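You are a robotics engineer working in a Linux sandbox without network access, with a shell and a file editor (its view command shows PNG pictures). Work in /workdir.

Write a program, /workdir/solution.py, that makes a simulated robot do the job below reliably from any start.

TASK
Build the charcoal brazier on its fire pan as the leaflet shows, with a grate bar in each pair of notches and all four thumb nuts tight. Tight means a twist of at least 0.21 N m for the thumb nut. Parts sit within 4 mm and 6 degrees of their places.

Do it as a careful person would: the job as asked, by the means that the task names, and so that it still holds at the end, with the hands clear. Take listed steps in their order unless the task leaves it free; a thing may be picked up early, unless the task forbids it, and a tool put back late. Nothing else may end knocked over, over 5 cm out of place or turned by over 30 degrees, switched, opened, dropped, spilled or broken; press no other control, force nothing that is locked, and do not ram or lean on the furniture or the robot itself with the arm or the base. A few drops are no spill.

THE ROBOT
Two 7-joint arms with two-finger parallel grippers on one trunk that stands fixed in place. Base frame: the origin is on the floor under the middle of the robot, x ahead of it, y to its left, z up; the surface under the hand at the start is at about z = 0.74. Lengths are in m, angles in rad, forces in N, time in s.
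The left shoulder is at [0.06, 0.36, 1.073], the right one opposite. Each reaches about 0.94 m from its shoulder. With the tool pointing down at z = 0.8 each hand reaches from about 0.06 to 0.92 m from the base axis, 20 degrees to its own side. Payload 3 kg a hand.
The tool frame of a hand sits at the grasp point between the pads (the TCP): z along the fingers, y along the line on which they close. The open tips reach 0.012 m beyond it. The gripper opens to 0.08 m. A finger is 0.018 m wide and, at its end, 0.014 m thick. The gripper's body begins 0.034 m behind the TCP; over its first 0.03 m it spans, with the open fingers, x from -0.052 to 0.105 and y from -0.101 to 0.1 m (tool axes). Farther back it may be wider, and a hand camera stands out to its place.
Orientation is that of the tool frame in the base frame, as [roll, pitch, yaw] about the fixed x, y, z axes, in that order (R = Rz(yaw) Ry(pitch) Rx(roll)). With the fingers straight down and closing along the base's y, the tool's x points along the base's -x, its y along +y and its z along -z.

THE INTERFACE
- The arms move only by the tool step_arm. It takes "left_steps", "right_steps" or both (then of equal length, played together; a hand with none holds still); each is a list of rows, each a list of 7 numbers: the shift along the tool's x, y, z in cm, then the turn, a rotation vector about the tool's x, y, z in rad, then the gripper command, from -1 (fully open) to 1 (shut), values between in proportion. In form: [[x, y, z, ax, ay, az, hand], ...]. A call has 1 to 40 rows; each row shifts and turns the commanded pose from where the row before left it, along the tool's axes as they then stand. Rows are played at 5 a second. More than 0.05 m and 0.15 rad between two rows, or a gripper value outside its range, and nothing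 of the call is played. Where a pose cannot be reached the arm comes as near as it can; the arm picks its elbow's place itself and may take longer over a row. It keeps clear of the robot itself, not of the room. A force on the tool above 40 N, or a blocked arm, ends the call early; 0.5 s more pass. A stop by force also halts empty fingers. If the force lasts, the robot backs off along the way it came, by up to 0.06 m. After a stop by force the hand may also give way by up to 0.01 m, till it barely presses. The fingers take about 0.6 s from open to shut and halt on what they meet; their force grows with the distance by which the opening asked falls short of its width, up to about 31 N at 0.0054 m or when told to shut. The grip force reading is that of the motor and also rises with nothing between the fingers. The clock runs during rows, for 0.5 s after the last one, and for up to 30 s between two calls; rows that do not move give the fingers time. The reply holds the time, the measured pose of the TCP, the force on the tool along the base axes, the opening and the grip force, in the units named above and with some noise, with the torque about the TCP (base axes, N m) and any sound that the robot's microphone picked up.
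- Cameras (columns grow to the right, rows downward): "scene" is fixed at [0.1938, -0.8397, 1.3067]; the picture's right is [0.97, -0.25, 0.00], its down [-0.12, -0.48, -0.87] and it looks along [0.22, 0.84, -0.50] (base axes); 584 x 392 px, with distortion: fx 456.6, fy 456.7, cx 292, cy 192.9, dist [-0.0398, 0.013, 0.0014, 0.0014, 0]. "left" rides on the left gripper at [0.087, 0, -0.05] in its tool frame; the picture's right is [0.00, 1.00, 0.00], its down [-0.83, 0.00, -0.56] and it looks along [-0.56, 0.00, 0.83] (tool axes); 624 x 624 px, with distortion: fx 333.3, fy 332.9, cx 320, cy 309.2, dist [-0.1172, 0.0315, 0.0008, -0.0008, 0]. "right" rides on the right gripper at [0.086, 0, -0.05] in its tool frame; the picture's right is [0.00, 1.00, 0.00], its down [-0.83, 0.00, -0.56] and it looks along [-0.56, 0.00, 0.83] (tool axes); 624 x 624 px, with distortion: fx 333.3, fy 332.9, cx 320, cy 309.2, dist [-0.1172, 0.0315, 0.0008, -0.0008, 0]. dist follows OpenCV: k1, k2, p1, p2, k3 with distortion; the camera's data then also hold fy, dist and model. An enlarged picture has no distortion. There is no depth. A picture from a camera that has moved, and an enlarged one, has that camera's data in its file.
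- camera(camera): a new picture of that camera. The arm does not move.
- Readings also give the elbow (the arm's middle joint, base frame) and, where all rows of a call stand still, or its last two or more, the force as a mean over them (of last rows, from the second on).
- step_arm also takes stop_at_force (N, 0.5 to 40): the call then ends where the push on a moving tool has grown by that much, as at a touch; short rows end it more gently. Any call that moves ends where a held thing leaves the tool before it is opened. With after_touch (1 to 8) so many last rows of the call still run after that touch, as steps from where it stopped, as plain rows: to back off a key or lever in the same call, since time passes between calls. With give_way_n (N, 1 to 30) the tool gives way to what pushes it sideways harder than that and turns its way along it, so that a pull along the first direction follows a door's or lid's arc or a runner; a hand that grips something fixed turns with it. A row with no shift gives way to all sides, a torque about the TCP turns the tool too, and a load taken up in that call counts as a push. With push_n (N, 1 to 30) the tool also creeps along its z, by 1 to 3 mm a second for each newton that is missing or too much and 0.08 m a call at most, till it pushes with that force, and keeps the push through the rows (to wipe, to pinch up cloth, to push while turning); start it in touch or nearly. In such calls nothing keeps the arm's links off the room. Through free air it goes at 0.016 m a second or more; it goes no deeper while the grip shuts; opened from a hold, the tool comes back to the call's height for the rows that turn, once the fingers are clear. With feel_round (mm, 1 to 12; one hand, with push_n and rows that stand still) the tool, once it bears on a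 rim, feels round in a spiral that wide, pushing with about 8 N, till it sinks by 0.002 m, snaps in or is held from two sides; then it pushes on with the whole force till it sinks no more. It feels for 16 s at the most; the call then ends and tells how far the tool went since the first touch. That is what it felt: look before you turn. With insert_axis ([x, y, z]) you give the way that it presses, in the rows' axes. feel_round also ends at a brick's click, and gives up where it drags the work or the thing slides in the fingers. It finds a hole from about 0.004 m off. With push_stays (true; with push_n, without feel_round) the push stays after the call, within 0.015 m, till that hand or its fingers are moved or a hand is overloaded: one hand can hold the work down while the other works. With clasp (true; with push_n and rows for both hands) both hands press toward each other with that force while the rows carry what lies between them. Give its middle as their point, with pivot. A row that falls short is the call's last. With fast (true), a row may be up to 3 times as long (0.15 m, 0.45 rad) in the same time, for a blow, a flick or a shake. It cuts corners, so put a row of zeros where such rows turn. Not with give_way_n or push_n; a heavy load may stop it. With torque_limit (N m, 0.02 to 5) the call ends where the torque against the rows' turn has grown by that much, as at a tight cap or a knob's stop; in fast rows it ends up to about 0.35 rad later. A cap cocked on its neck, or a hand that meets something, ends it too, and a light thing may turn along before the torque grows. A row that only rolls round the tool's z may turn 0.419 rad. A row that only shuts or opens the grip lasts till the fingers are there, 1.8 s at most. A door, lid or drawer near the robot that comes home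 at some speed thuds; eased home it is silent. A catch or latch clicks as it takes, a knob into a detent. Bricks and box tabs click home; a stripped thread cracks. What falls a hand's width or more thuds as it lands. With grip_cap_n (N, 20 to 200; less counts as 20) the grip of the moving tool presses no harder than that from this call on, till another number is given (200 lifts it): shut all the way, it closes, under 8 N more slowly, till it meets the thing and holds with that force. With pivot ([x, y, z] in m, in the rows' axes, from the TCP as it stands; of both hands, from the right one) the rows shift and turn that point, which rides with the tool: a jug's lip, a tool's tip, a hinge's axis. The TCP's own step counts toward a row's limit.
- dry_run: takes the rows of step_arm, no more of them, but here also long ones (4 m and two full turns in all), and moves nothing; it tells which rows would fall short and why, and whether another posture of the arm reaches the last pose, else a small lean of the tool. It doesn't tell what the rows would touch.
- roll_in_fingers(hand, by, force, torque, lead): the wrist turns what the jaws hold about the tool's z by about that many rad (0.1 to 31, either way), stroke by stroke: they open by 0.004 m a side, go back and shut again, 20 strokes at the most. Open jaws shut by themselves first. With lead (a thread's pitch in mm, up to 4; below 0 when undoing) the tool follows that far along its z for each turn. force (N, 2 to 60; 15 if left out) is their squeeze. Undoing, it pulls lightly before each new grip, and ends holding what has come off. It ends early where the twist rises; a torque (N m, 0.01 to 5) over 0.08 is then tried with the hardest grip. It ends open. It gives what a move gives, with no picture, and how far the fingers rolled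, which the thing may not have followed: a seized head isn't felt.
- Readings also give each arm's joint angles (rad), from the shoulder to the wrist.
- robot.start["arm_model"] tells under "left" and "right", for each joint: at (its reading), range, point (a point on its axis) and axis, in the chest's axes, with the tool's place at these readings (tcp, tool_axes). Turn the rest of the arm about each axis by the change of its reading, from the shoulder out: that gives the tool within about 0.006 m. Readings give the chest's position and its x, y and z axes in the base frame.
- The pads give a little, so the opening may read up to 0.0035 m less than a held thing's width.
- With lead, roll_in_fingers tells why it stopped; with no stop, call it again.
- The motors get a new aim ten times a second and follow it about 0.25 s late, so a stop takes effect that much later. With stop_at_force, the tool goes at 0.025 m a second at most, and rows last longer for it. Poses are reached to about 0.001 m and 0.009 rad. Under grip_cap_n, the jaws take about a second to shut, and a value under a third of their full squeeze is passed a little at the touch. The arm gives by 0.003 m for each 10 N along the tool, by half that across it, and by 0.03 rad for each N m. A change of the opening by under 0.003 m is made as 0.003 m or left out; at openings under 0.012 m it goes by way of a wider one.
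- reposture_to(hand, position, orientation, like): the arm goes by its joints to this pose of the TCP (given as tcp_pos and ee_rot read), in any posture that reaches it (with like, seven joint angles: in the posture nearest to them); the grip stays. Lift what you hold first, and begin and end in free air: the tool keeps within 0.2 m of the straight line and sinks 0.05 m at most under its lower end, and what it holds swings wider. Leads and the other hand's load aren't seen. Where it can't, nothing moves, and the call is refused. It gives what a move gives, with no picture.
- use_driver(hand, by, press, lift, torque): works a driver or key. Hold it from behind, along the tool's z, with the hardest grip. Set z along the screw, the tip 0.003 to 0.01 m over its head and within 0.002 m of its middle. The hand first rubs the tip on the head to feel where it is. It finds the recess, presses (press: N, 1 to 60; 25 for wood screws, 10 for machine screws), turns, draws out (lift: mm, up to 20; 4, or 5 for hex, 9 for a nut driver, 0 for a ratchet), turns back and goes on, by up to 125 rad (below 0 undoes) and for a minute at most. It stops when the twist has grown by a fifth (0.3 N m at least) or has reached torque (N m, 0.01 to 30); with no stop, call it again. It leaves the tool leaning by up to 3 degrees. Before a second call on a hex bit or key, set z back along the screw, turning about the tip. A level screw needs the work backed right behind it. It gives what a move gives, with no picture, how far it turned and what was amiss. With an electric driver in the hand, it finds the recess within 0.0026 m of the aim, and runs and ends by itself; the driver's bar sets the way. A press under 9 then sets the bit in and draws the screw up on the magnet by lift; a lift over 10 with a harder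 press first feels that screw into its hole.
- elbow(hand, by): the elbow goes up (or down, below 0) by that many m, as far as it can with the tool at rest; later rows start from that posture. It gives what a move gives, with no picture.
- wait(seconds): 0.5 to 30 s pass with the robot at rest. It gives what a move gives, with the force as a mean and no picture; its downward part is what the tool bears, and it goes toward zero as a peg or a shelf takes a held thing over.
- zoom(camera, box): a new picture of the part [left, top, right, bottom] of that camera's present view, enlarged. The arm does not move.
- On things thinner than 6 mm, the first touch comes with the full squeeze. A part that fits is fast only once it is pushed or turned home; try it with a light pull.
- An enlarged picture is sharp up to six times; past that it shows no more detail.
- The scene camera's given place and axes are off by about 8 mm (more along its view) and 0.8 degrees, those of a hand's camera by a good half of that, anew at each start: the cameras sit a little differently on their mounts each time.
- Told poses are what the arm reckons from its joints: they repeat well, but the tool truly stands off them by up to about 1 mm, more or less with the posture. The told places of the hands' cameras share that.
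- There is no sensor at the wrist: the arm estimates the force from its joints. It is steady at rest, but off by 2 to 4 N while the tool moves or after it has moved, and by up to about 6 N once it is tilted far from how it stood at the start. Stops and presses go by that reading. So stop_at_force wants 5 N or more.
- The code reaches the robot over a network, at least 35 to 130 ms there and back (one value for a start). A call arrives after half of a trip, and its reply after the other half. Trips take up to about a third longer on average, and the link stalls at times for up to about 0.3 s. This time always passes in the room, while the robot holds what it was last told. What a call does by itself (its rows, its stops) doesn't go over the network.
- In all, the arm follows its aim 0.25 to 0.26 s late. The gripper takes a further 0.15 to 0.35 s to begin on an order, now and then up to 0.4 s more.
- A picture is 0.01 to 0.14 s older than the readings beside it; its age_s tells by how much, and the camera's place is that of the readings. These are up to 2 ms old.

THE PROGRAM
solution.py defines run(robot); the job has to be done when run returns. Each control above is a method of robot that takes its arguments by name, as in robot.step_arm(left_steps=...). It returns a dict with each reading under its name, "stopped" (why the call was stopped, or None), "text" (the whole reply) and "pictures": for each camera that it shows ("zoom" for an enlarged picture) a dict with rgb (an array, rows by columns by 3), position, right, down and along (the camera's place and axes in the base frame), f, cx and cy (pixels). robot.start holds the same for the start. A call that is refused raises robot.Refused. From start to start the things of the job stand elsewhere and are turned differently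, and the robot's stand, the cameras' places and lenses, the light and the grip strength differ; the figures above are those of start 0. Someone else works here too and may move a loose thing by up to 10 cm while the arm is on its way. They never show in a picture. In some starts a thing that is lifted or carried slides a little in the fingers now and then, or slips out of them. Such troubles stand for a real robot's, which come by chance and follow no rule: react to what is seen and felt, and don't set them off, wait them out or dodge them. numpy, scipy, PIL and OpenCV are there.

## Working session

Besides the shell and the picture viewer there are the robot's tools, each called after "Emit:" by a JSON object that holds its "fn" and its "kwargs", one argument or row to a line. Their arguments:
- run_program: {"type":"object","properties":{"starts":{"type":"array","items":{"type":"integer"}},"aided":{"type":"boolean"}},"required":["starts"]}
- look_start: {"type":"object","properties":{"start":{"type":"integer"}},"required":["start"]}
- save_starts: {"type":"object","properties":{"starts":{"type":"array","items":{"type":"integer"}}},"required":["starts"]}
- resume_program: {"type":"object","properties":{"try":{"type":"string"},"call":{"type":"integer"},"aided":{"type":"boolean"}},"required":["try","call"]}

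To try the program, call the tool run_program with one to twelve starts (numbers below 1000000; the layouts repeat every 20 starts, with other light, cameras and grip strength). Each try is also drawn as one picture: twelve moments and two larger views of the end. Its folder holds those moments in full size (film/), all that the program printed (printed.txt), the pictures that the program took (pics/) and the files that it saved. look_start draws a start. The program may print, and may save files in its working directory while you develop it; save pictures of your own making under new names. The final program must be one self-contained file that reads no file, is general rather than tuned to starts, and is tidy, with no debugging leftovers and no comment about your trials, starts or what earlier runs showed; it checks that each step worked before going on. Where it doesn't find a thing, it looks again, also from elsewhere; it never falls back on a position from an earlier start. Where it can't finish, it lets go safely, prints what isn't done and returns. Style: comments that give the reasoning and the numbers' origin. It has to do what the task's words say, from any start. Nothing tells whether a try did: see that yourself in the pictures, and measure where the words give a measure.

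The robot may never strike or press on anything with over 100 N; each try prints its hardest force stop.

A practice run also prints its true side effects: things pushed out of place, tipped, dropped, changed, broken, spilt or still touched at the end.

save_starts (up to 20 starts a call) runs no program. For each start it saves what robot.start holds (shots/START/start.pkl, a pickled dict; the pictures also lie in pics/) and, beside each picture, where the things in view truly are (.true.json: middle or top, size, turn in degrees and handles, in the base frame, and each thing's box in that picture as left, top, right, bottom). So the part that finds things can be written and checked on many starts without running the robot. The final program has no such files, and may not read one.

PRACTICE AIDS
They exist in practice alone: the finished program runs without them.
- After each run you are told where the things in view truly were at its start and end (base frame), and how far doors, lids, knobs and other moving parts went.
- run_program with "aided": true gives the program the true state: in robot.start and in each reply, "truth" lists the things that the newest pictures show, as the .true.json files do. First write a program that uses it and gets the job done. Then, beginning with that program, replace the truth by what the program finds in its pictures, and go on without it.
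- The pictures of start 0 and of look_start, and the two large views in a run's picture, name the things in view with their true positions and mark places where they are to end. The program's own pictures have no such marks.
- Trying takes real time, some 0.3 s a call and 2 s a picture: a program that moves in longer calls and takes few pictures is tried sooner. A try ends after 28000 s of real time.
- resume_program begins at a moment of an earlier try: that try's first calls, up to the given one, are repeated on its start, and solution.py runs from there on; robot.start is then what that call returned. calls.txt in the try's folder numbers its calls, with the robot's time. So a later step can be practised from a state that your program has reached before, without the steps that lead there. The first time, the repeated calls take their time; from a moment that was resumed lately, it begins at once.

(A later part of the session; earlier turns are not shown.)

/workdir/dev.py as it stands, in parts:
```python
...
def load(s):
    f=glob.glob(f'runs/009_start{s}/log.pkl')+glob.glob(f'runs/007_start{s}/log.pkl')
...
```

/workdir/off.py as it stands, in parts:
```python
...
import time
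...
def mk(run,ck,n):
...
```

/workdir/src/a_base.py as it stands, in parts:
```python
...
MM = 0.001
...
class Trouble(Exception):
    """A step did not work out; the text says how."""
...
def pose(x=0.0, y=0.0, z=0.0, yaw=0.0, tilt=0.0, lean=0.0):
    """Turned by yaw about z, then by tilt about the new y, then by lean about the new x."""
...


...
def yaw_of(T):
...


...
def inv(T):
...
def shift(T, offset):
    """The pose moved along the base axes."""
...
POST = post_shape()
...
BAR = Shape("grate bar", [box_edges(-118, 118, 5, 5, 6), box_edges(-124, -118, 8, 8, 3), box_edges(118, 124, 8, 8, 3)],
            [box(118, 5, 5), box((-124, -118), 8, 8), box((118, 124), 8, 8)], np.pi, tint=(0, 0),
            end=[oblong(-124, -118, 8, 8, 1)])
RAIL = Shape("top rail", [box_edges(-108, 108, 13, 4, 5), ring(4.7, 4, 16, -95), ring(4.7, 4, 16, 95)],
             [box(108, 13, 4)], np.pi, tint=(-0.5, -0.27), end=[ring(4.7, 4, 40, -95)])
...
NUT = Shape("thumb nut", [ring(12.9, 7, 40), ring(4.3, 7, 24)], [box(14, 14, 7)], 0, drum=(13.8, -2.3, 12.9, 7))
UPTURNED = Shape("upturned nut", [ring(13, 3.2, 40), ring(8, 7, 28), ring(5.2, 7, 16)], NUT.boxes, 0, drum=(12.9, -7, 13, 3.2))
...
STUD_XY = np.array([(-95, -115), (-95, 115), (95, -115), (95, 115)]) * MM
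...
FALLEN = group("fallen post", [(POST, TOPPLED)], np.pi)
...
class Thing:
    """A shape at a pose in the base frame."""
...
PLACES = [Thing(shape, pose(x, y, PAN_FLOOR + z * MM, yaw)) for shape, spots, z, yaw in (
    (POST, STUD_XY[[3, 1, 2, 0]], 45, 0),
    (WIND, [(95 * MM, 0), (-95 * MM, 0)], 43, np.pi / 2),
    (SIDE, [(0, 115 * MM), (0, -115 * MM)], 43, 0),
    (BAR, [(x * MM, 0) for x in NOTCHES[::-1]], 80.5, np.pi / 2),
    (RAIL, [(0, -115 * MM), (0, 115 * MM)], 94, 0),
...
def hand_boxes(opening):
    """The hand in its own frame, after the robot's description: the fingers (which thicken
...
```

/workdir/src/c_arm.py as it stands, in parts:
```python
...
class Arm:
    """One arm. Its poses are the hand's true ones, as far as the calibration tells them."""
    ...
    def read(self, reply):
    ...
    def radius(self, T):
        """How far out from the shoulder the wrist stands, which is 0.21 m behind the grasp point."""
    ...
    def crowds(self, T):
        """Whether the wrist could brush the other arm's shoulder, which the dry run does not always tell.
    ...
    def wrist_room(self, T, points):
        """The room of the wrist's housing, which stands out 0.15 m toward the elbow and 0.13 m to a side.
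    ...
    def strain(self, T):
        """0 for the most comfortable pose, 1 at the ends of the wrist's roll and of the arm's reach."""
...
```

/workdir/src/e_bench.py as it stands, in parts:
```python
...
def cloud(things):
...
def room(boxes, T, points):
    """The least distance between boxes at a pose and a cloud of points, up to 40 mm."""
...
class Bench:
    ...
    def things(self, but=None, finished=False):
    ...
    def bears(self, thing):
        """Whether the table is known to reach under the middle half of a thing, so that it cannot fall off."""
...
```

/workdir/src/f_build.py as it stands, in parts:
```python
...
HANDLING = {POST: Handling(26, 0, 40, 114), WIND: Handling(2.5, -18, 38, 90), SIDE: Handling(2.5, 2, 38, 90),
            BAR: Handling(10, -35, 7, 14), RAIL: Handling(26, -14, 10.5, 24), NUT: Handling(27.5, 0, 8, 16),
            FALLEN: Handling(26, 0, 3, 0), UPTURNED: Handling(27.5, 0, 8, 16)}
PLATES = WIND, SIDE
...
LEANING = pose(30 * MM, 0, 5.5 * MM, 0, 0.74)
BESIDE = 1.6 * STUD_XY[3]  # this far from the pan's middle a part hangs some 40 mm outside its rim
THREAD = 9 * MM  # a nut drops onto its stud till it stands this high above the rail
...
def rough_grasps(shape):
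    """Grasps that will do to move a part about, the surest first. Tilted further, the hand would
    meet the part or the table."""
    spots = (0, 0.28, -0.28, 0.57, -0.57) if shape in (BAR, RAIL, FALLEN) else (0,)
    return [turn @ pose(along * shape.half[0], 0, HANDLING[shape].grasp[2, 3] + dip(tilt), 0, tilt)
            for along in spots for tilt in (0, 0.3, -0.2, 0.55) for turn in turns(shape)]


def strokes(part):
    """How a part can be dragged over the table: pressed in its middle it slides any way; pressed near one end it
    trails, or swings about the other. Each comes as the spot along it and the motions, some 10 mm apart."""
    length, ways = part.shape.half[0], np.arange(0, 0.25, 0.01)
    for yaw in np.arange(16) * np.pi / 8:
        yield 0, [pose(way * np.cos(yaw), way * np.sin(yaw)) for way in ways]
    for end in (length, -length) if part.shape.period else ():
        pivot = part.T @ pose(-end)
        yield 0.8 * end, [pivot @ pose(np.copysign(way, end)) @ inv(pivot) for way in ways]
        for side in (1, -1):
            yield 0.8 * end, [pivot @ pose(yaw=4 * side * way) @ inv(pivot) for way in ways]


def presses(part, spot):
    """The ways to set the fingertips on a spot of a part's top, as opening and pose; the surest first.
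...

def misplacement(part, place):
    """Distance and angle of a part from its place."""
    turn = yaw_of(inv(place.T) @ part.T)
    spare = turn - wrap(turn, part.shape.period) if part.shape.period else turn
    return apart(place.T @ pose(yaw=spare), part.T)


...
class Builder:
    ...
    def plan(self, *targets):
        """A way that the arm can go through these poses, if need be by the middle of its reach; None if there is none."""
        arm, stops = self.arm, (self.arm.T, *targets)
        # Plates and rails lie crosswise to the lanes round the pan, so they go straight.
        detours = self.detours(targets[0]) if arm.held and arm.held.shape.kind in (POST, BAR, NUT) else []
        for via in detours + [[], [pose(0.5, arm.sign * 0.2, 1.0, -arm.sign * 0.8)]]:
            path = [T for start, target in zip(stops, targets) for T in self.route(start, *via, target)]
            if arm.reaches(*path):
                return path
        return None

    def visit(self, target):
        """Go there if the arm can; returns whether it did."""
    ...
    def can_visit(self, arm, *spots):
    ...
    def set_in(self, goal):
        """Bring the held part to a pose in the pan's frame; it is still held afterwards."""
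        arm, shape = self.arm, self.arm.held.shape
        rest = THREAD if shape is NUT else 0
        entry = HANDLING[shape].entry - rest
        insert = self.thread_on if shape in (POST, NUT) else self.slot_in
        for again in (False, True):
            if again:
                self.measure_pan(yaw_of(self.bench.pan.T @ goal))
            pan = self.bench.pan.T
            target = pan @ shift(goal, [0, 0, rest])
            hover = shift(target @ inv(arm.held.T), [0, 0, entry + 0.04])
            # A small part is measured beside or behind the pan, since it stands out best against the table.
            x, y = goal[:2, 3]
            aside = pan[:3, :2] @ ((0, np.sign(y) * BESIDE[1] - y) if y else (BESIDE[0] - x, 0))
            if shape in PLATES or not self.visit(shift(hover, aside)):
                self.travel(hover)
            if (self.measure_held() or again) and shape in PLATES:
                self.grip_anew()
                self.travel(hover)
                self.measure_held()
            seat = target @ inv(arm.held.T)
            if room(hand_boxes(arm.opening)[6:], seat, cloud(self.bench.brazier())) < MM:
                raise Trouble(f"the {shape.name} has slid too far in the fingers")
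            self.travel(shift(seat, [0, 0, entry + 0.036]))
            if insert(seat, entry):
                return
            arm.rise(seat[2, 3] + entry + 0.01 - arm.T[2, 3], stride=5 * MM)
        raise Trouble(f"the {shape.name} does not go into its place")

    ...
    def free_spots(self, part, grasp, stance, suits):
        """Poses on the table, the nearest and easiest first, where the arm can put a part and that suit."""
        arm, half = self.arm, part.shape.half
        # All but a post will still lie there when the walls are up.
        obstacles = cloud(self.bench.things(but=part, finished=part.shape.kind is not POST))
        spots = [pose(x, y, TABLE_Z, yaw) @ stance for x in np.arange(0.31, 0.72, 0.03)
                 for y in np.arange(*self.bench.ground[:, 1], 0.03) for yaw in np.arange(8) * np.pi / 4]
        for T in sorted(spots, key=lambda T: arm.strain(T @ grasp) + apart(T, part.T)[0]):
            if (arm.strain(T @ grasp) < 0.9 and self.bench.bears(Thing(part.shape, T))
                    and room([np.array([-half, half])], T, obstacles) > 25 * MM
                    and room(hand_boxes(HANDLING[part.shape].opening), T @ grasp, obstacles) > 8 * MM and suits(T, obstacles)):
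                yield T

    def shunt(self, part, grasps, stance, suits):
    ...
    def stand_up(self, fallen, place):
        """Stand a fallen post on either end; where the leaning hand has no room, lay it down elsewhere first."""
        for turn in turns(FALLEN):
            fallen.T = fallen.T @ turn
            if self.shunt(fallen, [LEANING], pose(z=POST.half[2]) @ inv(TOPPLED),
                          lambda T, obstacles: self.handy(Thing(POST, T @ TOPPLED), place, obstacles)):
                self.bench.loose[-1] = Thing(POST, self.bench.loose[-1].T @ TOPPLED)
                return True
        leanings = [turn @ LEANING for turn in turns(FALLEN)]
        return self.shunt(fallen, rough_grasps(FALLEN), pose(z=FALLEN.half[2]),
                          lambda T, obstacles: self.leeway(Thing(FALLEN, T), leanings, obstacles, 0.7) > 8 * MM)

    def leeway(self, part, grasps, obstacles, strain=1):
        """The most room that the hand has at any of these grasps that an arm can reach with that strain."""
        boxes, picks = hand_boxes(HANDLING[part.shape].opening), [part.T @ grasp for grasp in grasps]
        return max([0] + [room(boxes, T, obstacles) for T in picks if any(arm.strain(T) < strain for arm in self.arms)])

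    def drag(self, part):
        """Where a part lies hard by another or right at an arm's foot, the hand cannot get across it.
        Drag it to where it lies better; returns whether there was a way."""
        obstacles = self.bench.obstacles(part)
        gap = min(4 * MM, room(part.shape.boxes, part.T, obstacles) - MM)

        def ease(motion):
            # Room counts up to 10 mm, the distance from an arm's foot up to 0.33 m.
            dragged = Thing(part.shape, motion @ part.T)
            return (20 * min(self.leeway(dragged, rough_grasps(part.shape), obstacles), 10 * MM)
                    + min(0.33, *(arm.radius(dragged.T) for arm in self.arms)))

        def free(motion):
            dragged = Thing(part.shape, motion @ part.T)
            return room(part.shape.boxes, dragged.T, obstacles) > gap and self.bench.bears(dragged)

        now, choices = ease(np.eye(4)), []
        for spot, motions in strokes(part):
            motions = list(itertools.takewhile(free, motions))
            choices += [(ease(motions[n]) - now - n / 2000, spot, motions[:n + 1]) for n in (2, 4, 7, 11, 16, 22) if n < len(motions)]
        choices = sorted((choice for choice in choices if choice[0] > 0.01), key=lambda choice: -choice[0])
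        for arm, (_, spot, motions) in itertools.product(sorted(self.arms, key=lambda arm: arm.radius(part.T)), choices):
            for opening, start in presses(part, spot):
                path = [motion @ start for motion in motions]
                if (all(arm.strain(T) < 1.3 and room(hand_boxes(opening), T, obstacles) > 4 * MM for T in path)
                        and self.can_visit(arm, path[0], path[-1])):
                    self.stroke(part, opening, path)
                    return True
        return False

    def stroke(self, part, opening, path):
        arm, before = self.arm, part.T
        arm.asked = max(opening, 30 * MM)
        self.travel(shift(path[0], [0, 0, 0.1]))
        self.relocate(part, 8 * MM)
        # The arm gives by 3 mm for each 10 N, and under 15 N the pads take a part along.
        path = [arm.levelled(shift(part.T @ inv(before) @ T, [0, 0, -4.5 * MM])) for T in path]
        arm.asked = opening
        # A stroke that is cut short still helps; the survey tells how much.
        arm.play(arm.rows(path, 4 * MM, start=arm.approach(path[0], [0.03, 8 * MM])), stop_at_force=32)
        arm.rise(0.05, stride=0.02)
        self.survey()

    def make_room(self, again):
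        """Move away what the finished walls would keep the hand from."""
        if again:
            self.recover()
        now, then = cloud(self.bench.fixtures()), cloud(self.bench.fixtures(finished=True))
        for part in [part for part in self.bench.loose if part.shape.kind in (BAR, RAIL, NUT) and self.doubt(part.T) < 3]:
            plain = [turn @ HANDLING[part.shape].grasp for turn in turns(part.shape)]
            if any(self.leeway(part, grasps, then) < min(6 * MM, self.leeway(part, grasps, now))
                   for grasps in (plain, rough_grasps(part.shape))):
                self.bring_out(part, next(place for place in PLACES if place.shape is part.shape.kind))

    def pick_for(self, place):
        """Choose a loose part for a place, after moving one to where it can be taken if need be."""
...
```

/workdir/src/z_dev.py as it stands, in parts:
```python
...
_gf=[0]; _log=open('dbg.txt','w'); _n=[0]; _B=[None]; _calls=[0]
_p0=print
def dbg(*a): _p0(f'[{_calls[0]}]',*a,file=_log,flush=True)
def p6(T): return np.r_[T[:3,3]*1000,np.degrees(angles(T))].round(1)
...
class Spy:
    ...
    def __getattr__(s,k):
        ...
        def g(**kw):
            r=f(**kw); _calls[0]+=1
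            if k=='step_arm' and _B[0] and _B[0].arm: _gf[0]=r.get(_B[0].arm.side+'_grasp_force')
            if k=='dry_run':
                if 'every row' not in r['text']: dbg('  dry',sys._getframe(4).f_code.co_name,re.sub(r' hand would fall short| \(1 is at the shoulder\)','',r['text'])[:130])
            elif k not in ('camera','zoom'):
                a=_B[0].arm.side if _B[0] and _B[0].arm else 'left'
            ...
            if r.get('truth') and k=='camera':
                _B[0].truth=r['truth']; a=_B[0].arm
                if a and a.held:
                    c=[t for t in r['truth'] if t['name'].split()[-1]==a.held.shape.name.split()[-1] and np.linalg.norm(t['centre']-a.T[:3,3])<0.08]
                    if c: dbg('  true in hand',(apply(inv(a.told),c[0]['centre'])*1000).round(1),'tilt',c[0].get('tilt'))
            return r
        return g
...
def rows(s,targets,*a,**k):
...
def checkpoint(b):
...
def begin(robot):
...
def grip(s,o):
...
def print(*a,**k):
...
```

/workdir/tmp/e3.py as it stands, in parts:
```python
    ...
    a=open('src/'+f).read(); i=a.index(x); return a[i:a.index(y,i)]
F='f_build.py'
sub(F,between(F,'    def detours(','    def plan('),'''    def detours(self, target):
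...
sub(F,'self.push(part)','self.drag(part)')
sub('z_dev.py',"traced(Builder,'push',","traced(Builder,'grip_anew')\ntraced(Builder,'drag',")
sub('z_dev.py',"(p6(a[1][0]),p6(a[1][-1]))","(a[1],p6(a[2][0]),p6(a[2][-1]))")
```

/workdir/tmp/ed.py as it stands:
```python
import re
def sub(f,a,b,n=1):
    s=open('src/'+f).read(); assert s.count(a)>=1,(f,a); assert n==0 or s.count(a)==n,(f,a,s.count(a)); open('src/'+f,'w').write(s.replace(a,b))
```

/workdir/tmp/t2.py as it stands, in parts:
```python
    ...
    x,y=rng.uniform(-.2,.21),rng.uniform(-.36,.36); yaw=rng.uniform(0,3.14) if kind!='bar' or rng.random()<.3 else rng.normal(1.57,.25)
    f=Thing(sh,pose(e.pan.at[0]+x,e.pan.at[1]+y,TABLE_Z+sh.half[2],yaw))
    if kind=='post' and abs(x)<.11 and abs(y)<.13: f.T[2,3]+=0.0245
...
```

View /workdir/tmp/m.png

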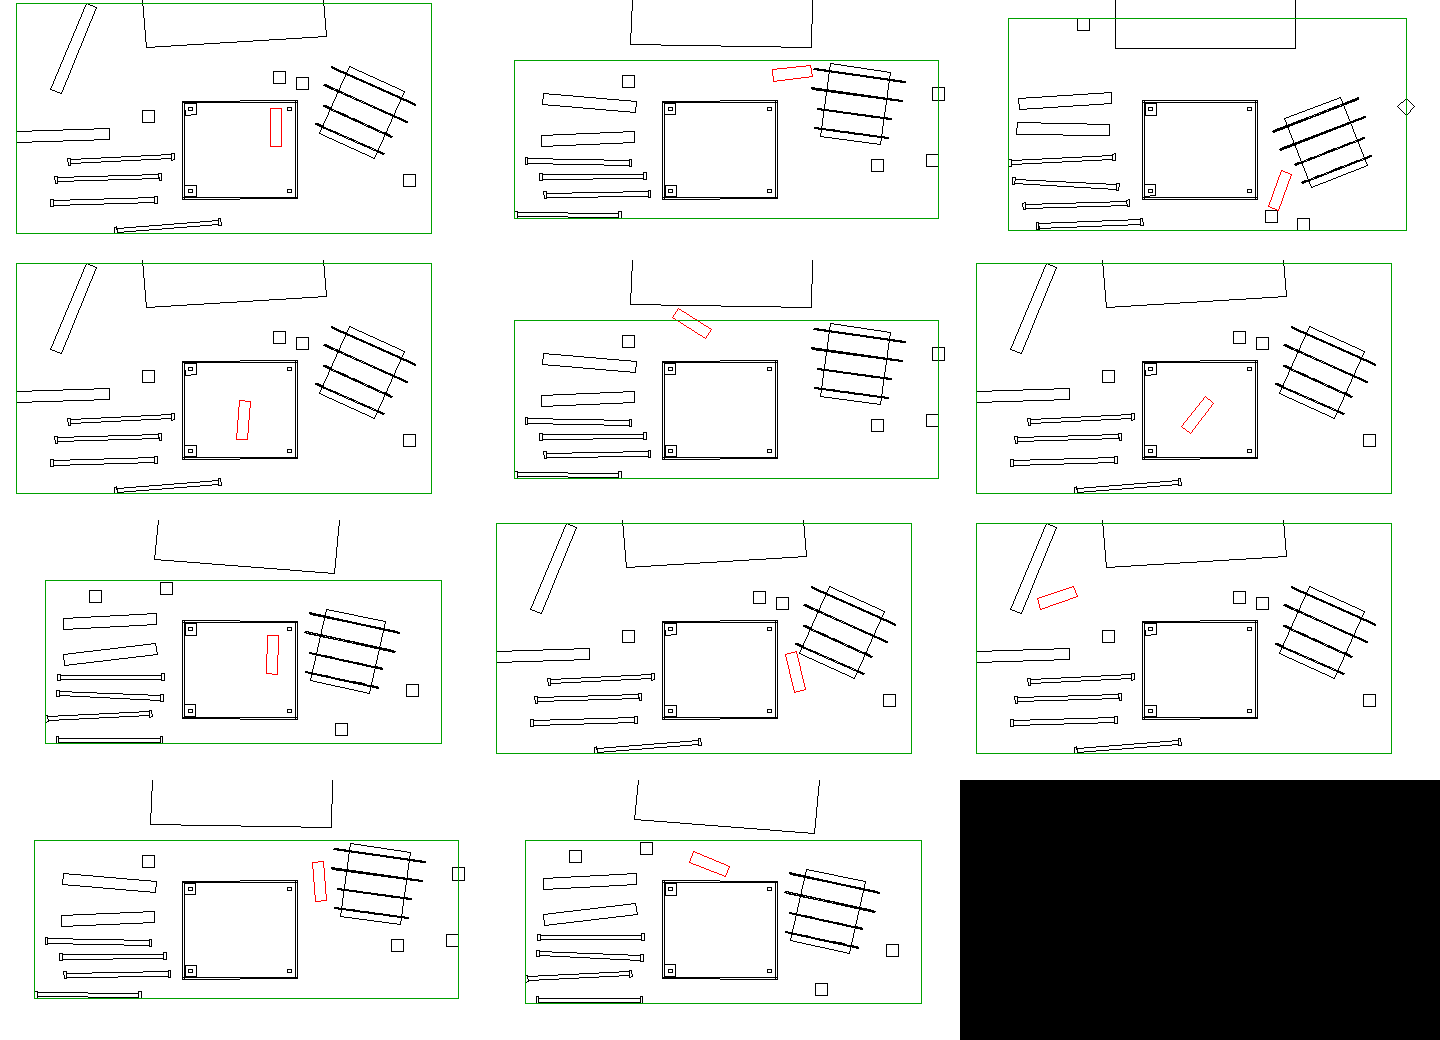

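```bash
cd /workdir; cat > tmp/e4.py <<'E'
import sys; sys.path.insert(0,'tmp')
from ed import sub
def between(f,x,y):
    a=open('src/'+f).read(); i=a.index(x); return a[i:a.index(y,i)]
F='f_build.py'
sub(F,'spots = (0, 0.28, -0.28, 0.57, -0.57) if','spots = (0, 0.28, -0.28, 0.57, -0.57, 0.8, -0.8) if')
sub(F,between(F,'def strokes(part)','def misplacement('),'''def presses(shape):
    """The ways to set the fingertips on a lying part so as to drag it, the surest first: (opening, the hand's pose on
    the part, the steps that the part can make). Pressed in its middle it slides any way; pressed near one end it
    trails, or swings about the other. Fingertips that stand apart keep it from turning; tilted, they bear on their edges."""
    length, top, step = shape.half[0], shape.boxes[0][1, 2], 15 * MM
    moves = {0: [pose(x, y) for x, y in itertools.product((0, step, -step), repeat=2)]}
    for end in (length, -length) if shape.period else ():
        moves[0.8 * end] = [pose(np.copysign(step, end))] + [pose(-end) @ pose(yaw=side * step / end / 2) @ pose(end)
                                                             for side in (1, -1)]
    slants = ((0, 0), (0.3, 0), (-0.3, 0), (0.55, 0), (-0.45, 0), (0, 0.25), (0, -0.25), (0, 0.45), (0, -0.45))
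    for (tilt, lean), spot, quarters in itertools.product(slants, moves, (1, 3, 0, 2)):
        opening = max((length - abs(spot)) / 3 if quarters % 2 and not lean else 0, 4 * MM)
        edge = pose(9 * MM * np.sign(tilt), -16 * MM * np.sign(lean), -12 * MM)
        yield opening, pose(spot, 0, top, quarters * np.pi / 2, tilt, lean) @ inv(edge), moves[spot]


def cell(T):
    """A pose on the table, rounded to 8 mm and 0.05 rad."""
    return tuple(np.round([T[0, 3] / 0.008, T[1, 3] / 0.008, yaw_of(T) / 0.05]))


def spread(start, steps, free):
    """The paths from a pose by such steps over free poses, the shortest first; up to some 0.3 m of them."""
    paths, seen = [[start]], {cell(start)}
    for path in itertools.islice(paths, 400):
        yield path
        for T in [path[-1] @ step for step in steps]:
            if cell(T) not in seen and free(T):
                paths.append(path + [T])
            seen.add(cell(T))


''')
sub(F,between(F,'    def drag(self, part)','    def stroke('),'''    def drag(self, part):
        """Where a part lies hard by another or right at an arm's foot, the hand cannot get across it.
        Drag it to where it can; returns whether there was a way."""
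        shape, obstacles, judged = part.shape, self.bench.obstacles(part), {}
        gap = min(4 * MM, room(shape.boxes, part.T, obstacles) - MM)

        def graspable(T):
            if cell(T) not in judged:
                judged[cell(T)] = self.has_room(Thing(shape, T), rough_grasps(shape), obstacles, 8 * MM, 0.85)
            return judged[cell(T)]

        for opening, press, steps in presses(shape):
            for arm in sorted(self.arms, key=lambda arm: arm.strain(part.T @ press)):
                def free(T, arm=arm, opening=opening, press=press):
                    return (arm.strain(T @ press) < 1.3 and arm.wrist_room(T @ press, obstacles) > 5 * MM
                            and room(hand_boxes(opening), T @ press, obstacles) > 3 * MM
                            and room(shape.boxes, T, obstacles) > gap and self.bench.bears(Thing(shape, T)))

                paths = spread(part.T, steps, free) if free(part.T) else []
                path = next((path for path in paths if len(path) > 2 and graspable(path[-1])), None)
                if path and self.can_visit(arm, path[0] @ press, path[-1] @ press):
                    self.stroke(part, opening, [T @ press for T in path])
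                    return True
        return False

''')
sub(F,between(F,'    def leeway(','    def drag('),'''    def has_room(self, part, grasps, obstacles, gap, strain=1):
        """Whether one of these grasps leaves the hand that gap, and an arm reaches it with that strain."""
        boxes = hand_boxes(HANDLING[part.shape].opening)
        return any(room(boxes, T, obstacles) > gap and any(arm.strain(T) < strain and arm.wrist_room(T, obstacles) > gap
                                                           for arm in self.arms) for T in part.T @ np.array(grasps))

''')
sub(F,'self.leeway(Thing(FALLEN, T), leanings, obstacles, 0.7) > 8 * MM)','self.has_room(Thing(FALLEN, T), leanings, obstacles, 8 * MM, 0.7))')
sub(F,'''            if any(self.leeway(part, grasps, then) < min(6 * MM, self.leeway(part, grasps, now))
                   for grasps in (plain, rough_grasps(part.shape))):
''','''            if any(self.has_room(part, grasps, now, gap) and not self.has_room(part, grasps, then, gap)
                   for grasps in (plain, rough_grasps(part.shape)) for gap in (3 * MM, 6 * MM)):
''')
sub(F,'''                    and room(hand_boxes(HANDLING[part.shape].opening), T @ grasp, obstacles) > 8 * MM and suits(T, obstacles)):
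''','''                    and room(hand_boxes(HANDLING[part.shape].opening), T @ grasp, obstacles) > 8 * MM
                    and arm.wrist_room(T @ grasp, obstacles) > 8 * MM and suits(T, obstacles)):
''')
E
./py tmp/e4.py; cat > tmp/t5.py <<'E'
import sys,re; sys.path.insert(0,'/workdir')
from off import *
kind=sys.argv[1]; sh={'post':FALLEN,'bar':BAR,'rail':RAIL,'nut':NUT}[kind]; place=PLACES[{'post':2,'bar':9,'rail':12,'nut':15}[kind]]
L=pickle.load(open(f'tmp/fail_{kind}.pkl','rb'))
for i,(run,ck,T) in enumerate(L):
    if sys.argv[2:] and str(i) not in sys.argv[2:]: continue
    b=mk(run,ck,int(run[9:])%20); e=b.bench; e.ground=pickle.load(open(f'runs/{run}/ck{ck}.pkl','rb'))['ground']
    e.loose=[t for t in e.loose if t.shape is not sh.kind]; f=Thing(sh,T.copy()); e.loose.append(f); log=[]; t=time.time()
    e.ground=np.array([np.minimum(e.ground[0],cloud([f]).min(0)[:2]),np.maximum(e.ground[1],cloud([f]).max(0)[:2])])
    def cv(arm,*sp):
        ob=cloud(e.things()); b.arm=arm
        return all(0.22<arm.radius(T)<0.82 and not arm.crowds(T) and arm.wrist_room(T,ob)>5*MM for T in sp)
    b.can_visit=cv; rel=lambda T:p6(inv(e.pan.T)@T)[[0,1,3]].round().astype(int).tolist()
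    def st(p,o,path): p.T=path[-1]@inv(path[0])@p.T; log.append(('drag',len(path),p6(path[0])[4:].round().tolist(),rel(p.T)))
    b.stroke=st; b.take=lambda p,g:(log.append(b.arm.side[0]),e.loose.remove(p),setattr(b,'sh',p.shape)); b.set_down=lambda T:(log.append(rel(T)),e.loose.append(Thing(b.sh,T)))
    try: b.pick_for(place); r='ok'
    except Trouble: r='FAIL'
    print(i,run[9:],rel(T),r,*log,round(time.time()-t),flush=True)
E
(timeout 500 ./py tmp/t5.py post > tmp/o1.txt 2>&1 &) ; timeout 500 ./py tmp/t5.py bar; while pgrep -f t5.py >/dev/null; do sleep 3; done; cat tmp/o1.txt
```

```text
0 10 [146, -55, 76] FAIL 6
1 4 [-138, 65, 90] ok ('drag', 10, [-26.0, -0.0], [-151, -55, 86]) r [2, -445, -180] 28
2 108 [167, -29, 80] ok ('drag', 4, [0.0, 0.0], [189, -79, 80]) r [-42, -427, 180] 3
3 10 [160, 73, 99] ok l [-20, 452, 0] 1
4 108 [-146, 12, 84] FAIL 3
5 102 [201, -58, 98] ok ('drag', 15, [17.0, 0.0], [187, 121, 98]) l [-71, 478, 0] 8
6 118 [-154, 16, 93] ok ('drag', 7, [-17.0, -0.0], [-149, -74, 93]) r [191, -228, 90] 4
7 102 [138, -33, 85] FAIL 1
/workdir/tmp/t5.py:13: UserWarning: Gimbal lock detected. Setting third angle to zero since it is not possible to uniquely determine all angles.
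  b.can_visit=cv; rel=lambda T:p6(inv(e.pan.T)@T)[[0,1,3]].round().astype(int).tolist()
0 4 [52, -84, 179] ok l [-90, -236, 0] l [-90, -296, -45] 3
1 10 [178, -168, 97] FAIL 5
2 119 [-94, -186, 160] ok ('drag', 5, [0.0, -14.0], [-111, -208, 8]) l [190, 421, -90] l [220, 421, -45] 5
3 4 [-24, -8, 176] ok l [121, 484, 0] l [211, 514, 0] 2
4 10 [201, 65, 58] ok ('drag', 4, [0.0, 0.0], [186, 81, -151]) l [-140, -208, -90] l [-110, -268, -45] 5
5 4 [-11, 5, 142] ok l [121, 484, 0] l [211, 514, 0] 2
6 118 [36, -76, 179] ok ('drag', 3, [17.0, 0.0], [36, -46, -1]) r [161, -407, 0] r [191, -467, 45] 2
7 4 [-5, -176, 13] ok ('drag', 5, [0.0, -26.0], [-63, -189, -167]) l [270, 274, -45] 4
8 4 [168, 332, 109] ok l [121, 484, 0] l [211, 514, 0] 1
9 10 [113, -185, 4] FAIL 1
10 118 [152, 25, 68] ok ('drag', 6, [0.0, 0.0], [173, -8, -83]) l [-109, -438, 135] r [71, -438, 90] 15
```

```bash
cd /workdir; cat > tmp/e5.py <<'E'
import sys; sys.path.insert(0,'tmp')
from ed import sub
F='f_build.py'
sub(F,"BESIDE = 1.6 * STUD_XY[3]  # this far from the pan's middle a part hangs some 40 mm outside its rim","BESIDE = 1.7 * STUD_XY[3]  # this far from the pan's middle a part hangs some 50 mm outside its rim")
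sub(F,'''        # Plates and rails lie crosswise to the lanes round the pan, so they go straight.
        detours = self.detours(targets[0]) if arm.held and arm.held.shape.kind in (POST, BAR, NUT) else []
''','''        # Bars and nuts are what could fall in between the walls, out of the hand's reach.
        detours = self.detours(targets[0]) if arm.held and arm.held.shape.kind in (BAR, NUT) else []
''')
sub(F,'''            # A small part is measured beside or behind''','''            # A flat part is measured beside or behind''')
sub(F,'if shape in PLATES or not self.visit(shift(hover, aside)):','if shape in (POST, *PLATES) or not self.visit(shift(hover, aside)):')
sub('z_dev.py',"                _B[0].truth=r['truth']; a=_B[0].arm\n","""                _B[0].truth=r['truth']; a=_B[0].arm
                for t in r['truth']:
                    key=(t['name'],*np.round(t['centre'],2))
                    if t.get('tilt') is not None and 3<t['tilt']%90<87 and not (a and a.held) and 'leaflet' not in t['name'] and key not in _odd: _odd.add(key); dbg('  ODD',t['name'],t['centre'],t['yaw'],t['tilt'])
""")
sub('z_dev.py',"_p0=print\n","_p0=print; _odd=set()\n")
E
./py tmp/e5.py; cat > src/z_inj.py <<'E'

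# ---- fault injection for testing the recoveries
import random
_rng=random.Random(); _due=[None]; P_DROP=0.3; P_SLIDE=0.4
_take=Builder.take
def take(s,part,grasp):
    _due[0]=None
    if part.shape in PLATES and _rng.random()<P_SLIDE:
        up,tilt=_rng.uniform(0.004,0.011),_rng.choice((0,0,0.05,-0.05)); dbg('INJECT slide',round(up*1000,1),tilt)
        _take(s,part,grasp@pose(0,0,up,0,tilt)); s.arm.held.T=pose(0,0,up,0,tilt)@s.arm.held.T; return
    _take(s,part,grasp)
    if part.shape not in PLATES and grasp is HANDLING[part.shape].grasp and part.shape is not UPTURNED and _rng.random()<P_DROP: _due[0]=_rng.uniform(0.15,1)
Builder.take=take
_play2=Arm.play
def play(s,rows,**o):
    if s.held and _due[0] and len(rows)>6:
        k=int(_due[0]*len(rows)); _due[0]=None; name=s.held.shape.name; _play2(s,rows[:max(k,1)],exact=False); s.held=None
        dbg('INJECT drop',name,p6(inv(_B[0].bench.pan.T)@s.T)[:4]); s.grip(s.opening+0.014); s.grip(0)
        raise Trouble(f"the {name} was let go")
    return _play2(s,rows,**o)
Arm.play=play
def persist(s,step,*arguments):
    lost=0
    for attempt in range(10):
        try: step(*arguments,again=attempt>0); return True
        except (Trouble,s.robot.Refused) as trouble:
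            dbg('PRINT',trouble); lost+='was found' in str(trouble)
            if lost>=2: break
    return False
Builder.persist=persist
def run(robot):
    try:
        _rng.seed(int(robot.start['pictures']['scene']['rgb'].astype(int).sum())); b=begin(robot); b.persist(b.make_room); failed=[]
        for i,place in enumerate(PLACES):
            if not b.persist(b.build_in,place):
                failed.append(i); dbg('FAILED',i)
                if place.shape not in (BAR,NUT): break
            b.arm.read(b.robot.wait(seconds=0.5)); checkpoint(b)
        b.persist(b.withdraw); print('END',len(b.bench.built),failed)
    except Exception: print(traceback.format_exc()[-900:])
E
./build.sh "src/z_dev.py src/z_inj.py"; (timeout 400 ./py tmp/t2.py rail 40 0 > tmp/o1.txt 2>&1 &) ; timeout 400 ./py tmp/t2.py nut 40 0; while pgrep -f t2.py >/dev/null; do sleep 3; done; cat tmp/o1.txt
```

```text
1929 solution.py
start119 [450   8] 137 -60 149 FAIL  1
start10 [450  59] 67 -162 126 FAIL  1
start4 [399 160] 133 74 117 FAIL  1
start118 [449 109] 97 -158 34 FAIL  1
start4 [399 160] -71 155 162 FAIL  1
start4 [399 160] 63 162 14 ok d 1
nut 5 of 40
start109 [451   8] 136 61 85 ok dr 2
start10 [450  59] 193 74 92 ok dl 5
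start119 [451   9] -190 -90 85 ok dr 1
rail 0 of 40
```

```bash
cd /workdir; sed -i "s/    f=Thing(sh,pose(e.pan.at\[0\]+x/    yaw*=kind!='nut'\n    f=Thing(sh,pose(e.pan.at[0]+x/" tmp/t2.py; timeout 400 ./py tmp/t2.py nut 60 0
```

```text
start119 [450   8] 137 -60 0 FAIL  1
start10 [450  59] 67 -162 0 FAIL  1
start4 [399 160] 133 74 0 ok dl 2
start118 [449 109] 97 -158 0 FAIL  1
start4 [399 160] -71 155 0 FAIL  1
start4 [399 160] 63 162 0 FAIL  1
start108 [500  10] -79 -160 0 FAIL  1
start10 [450  59] 43 160 0 ok d 1
start118 [449 109] -1 150 0 FAIL  1
nut 7 of 60
```

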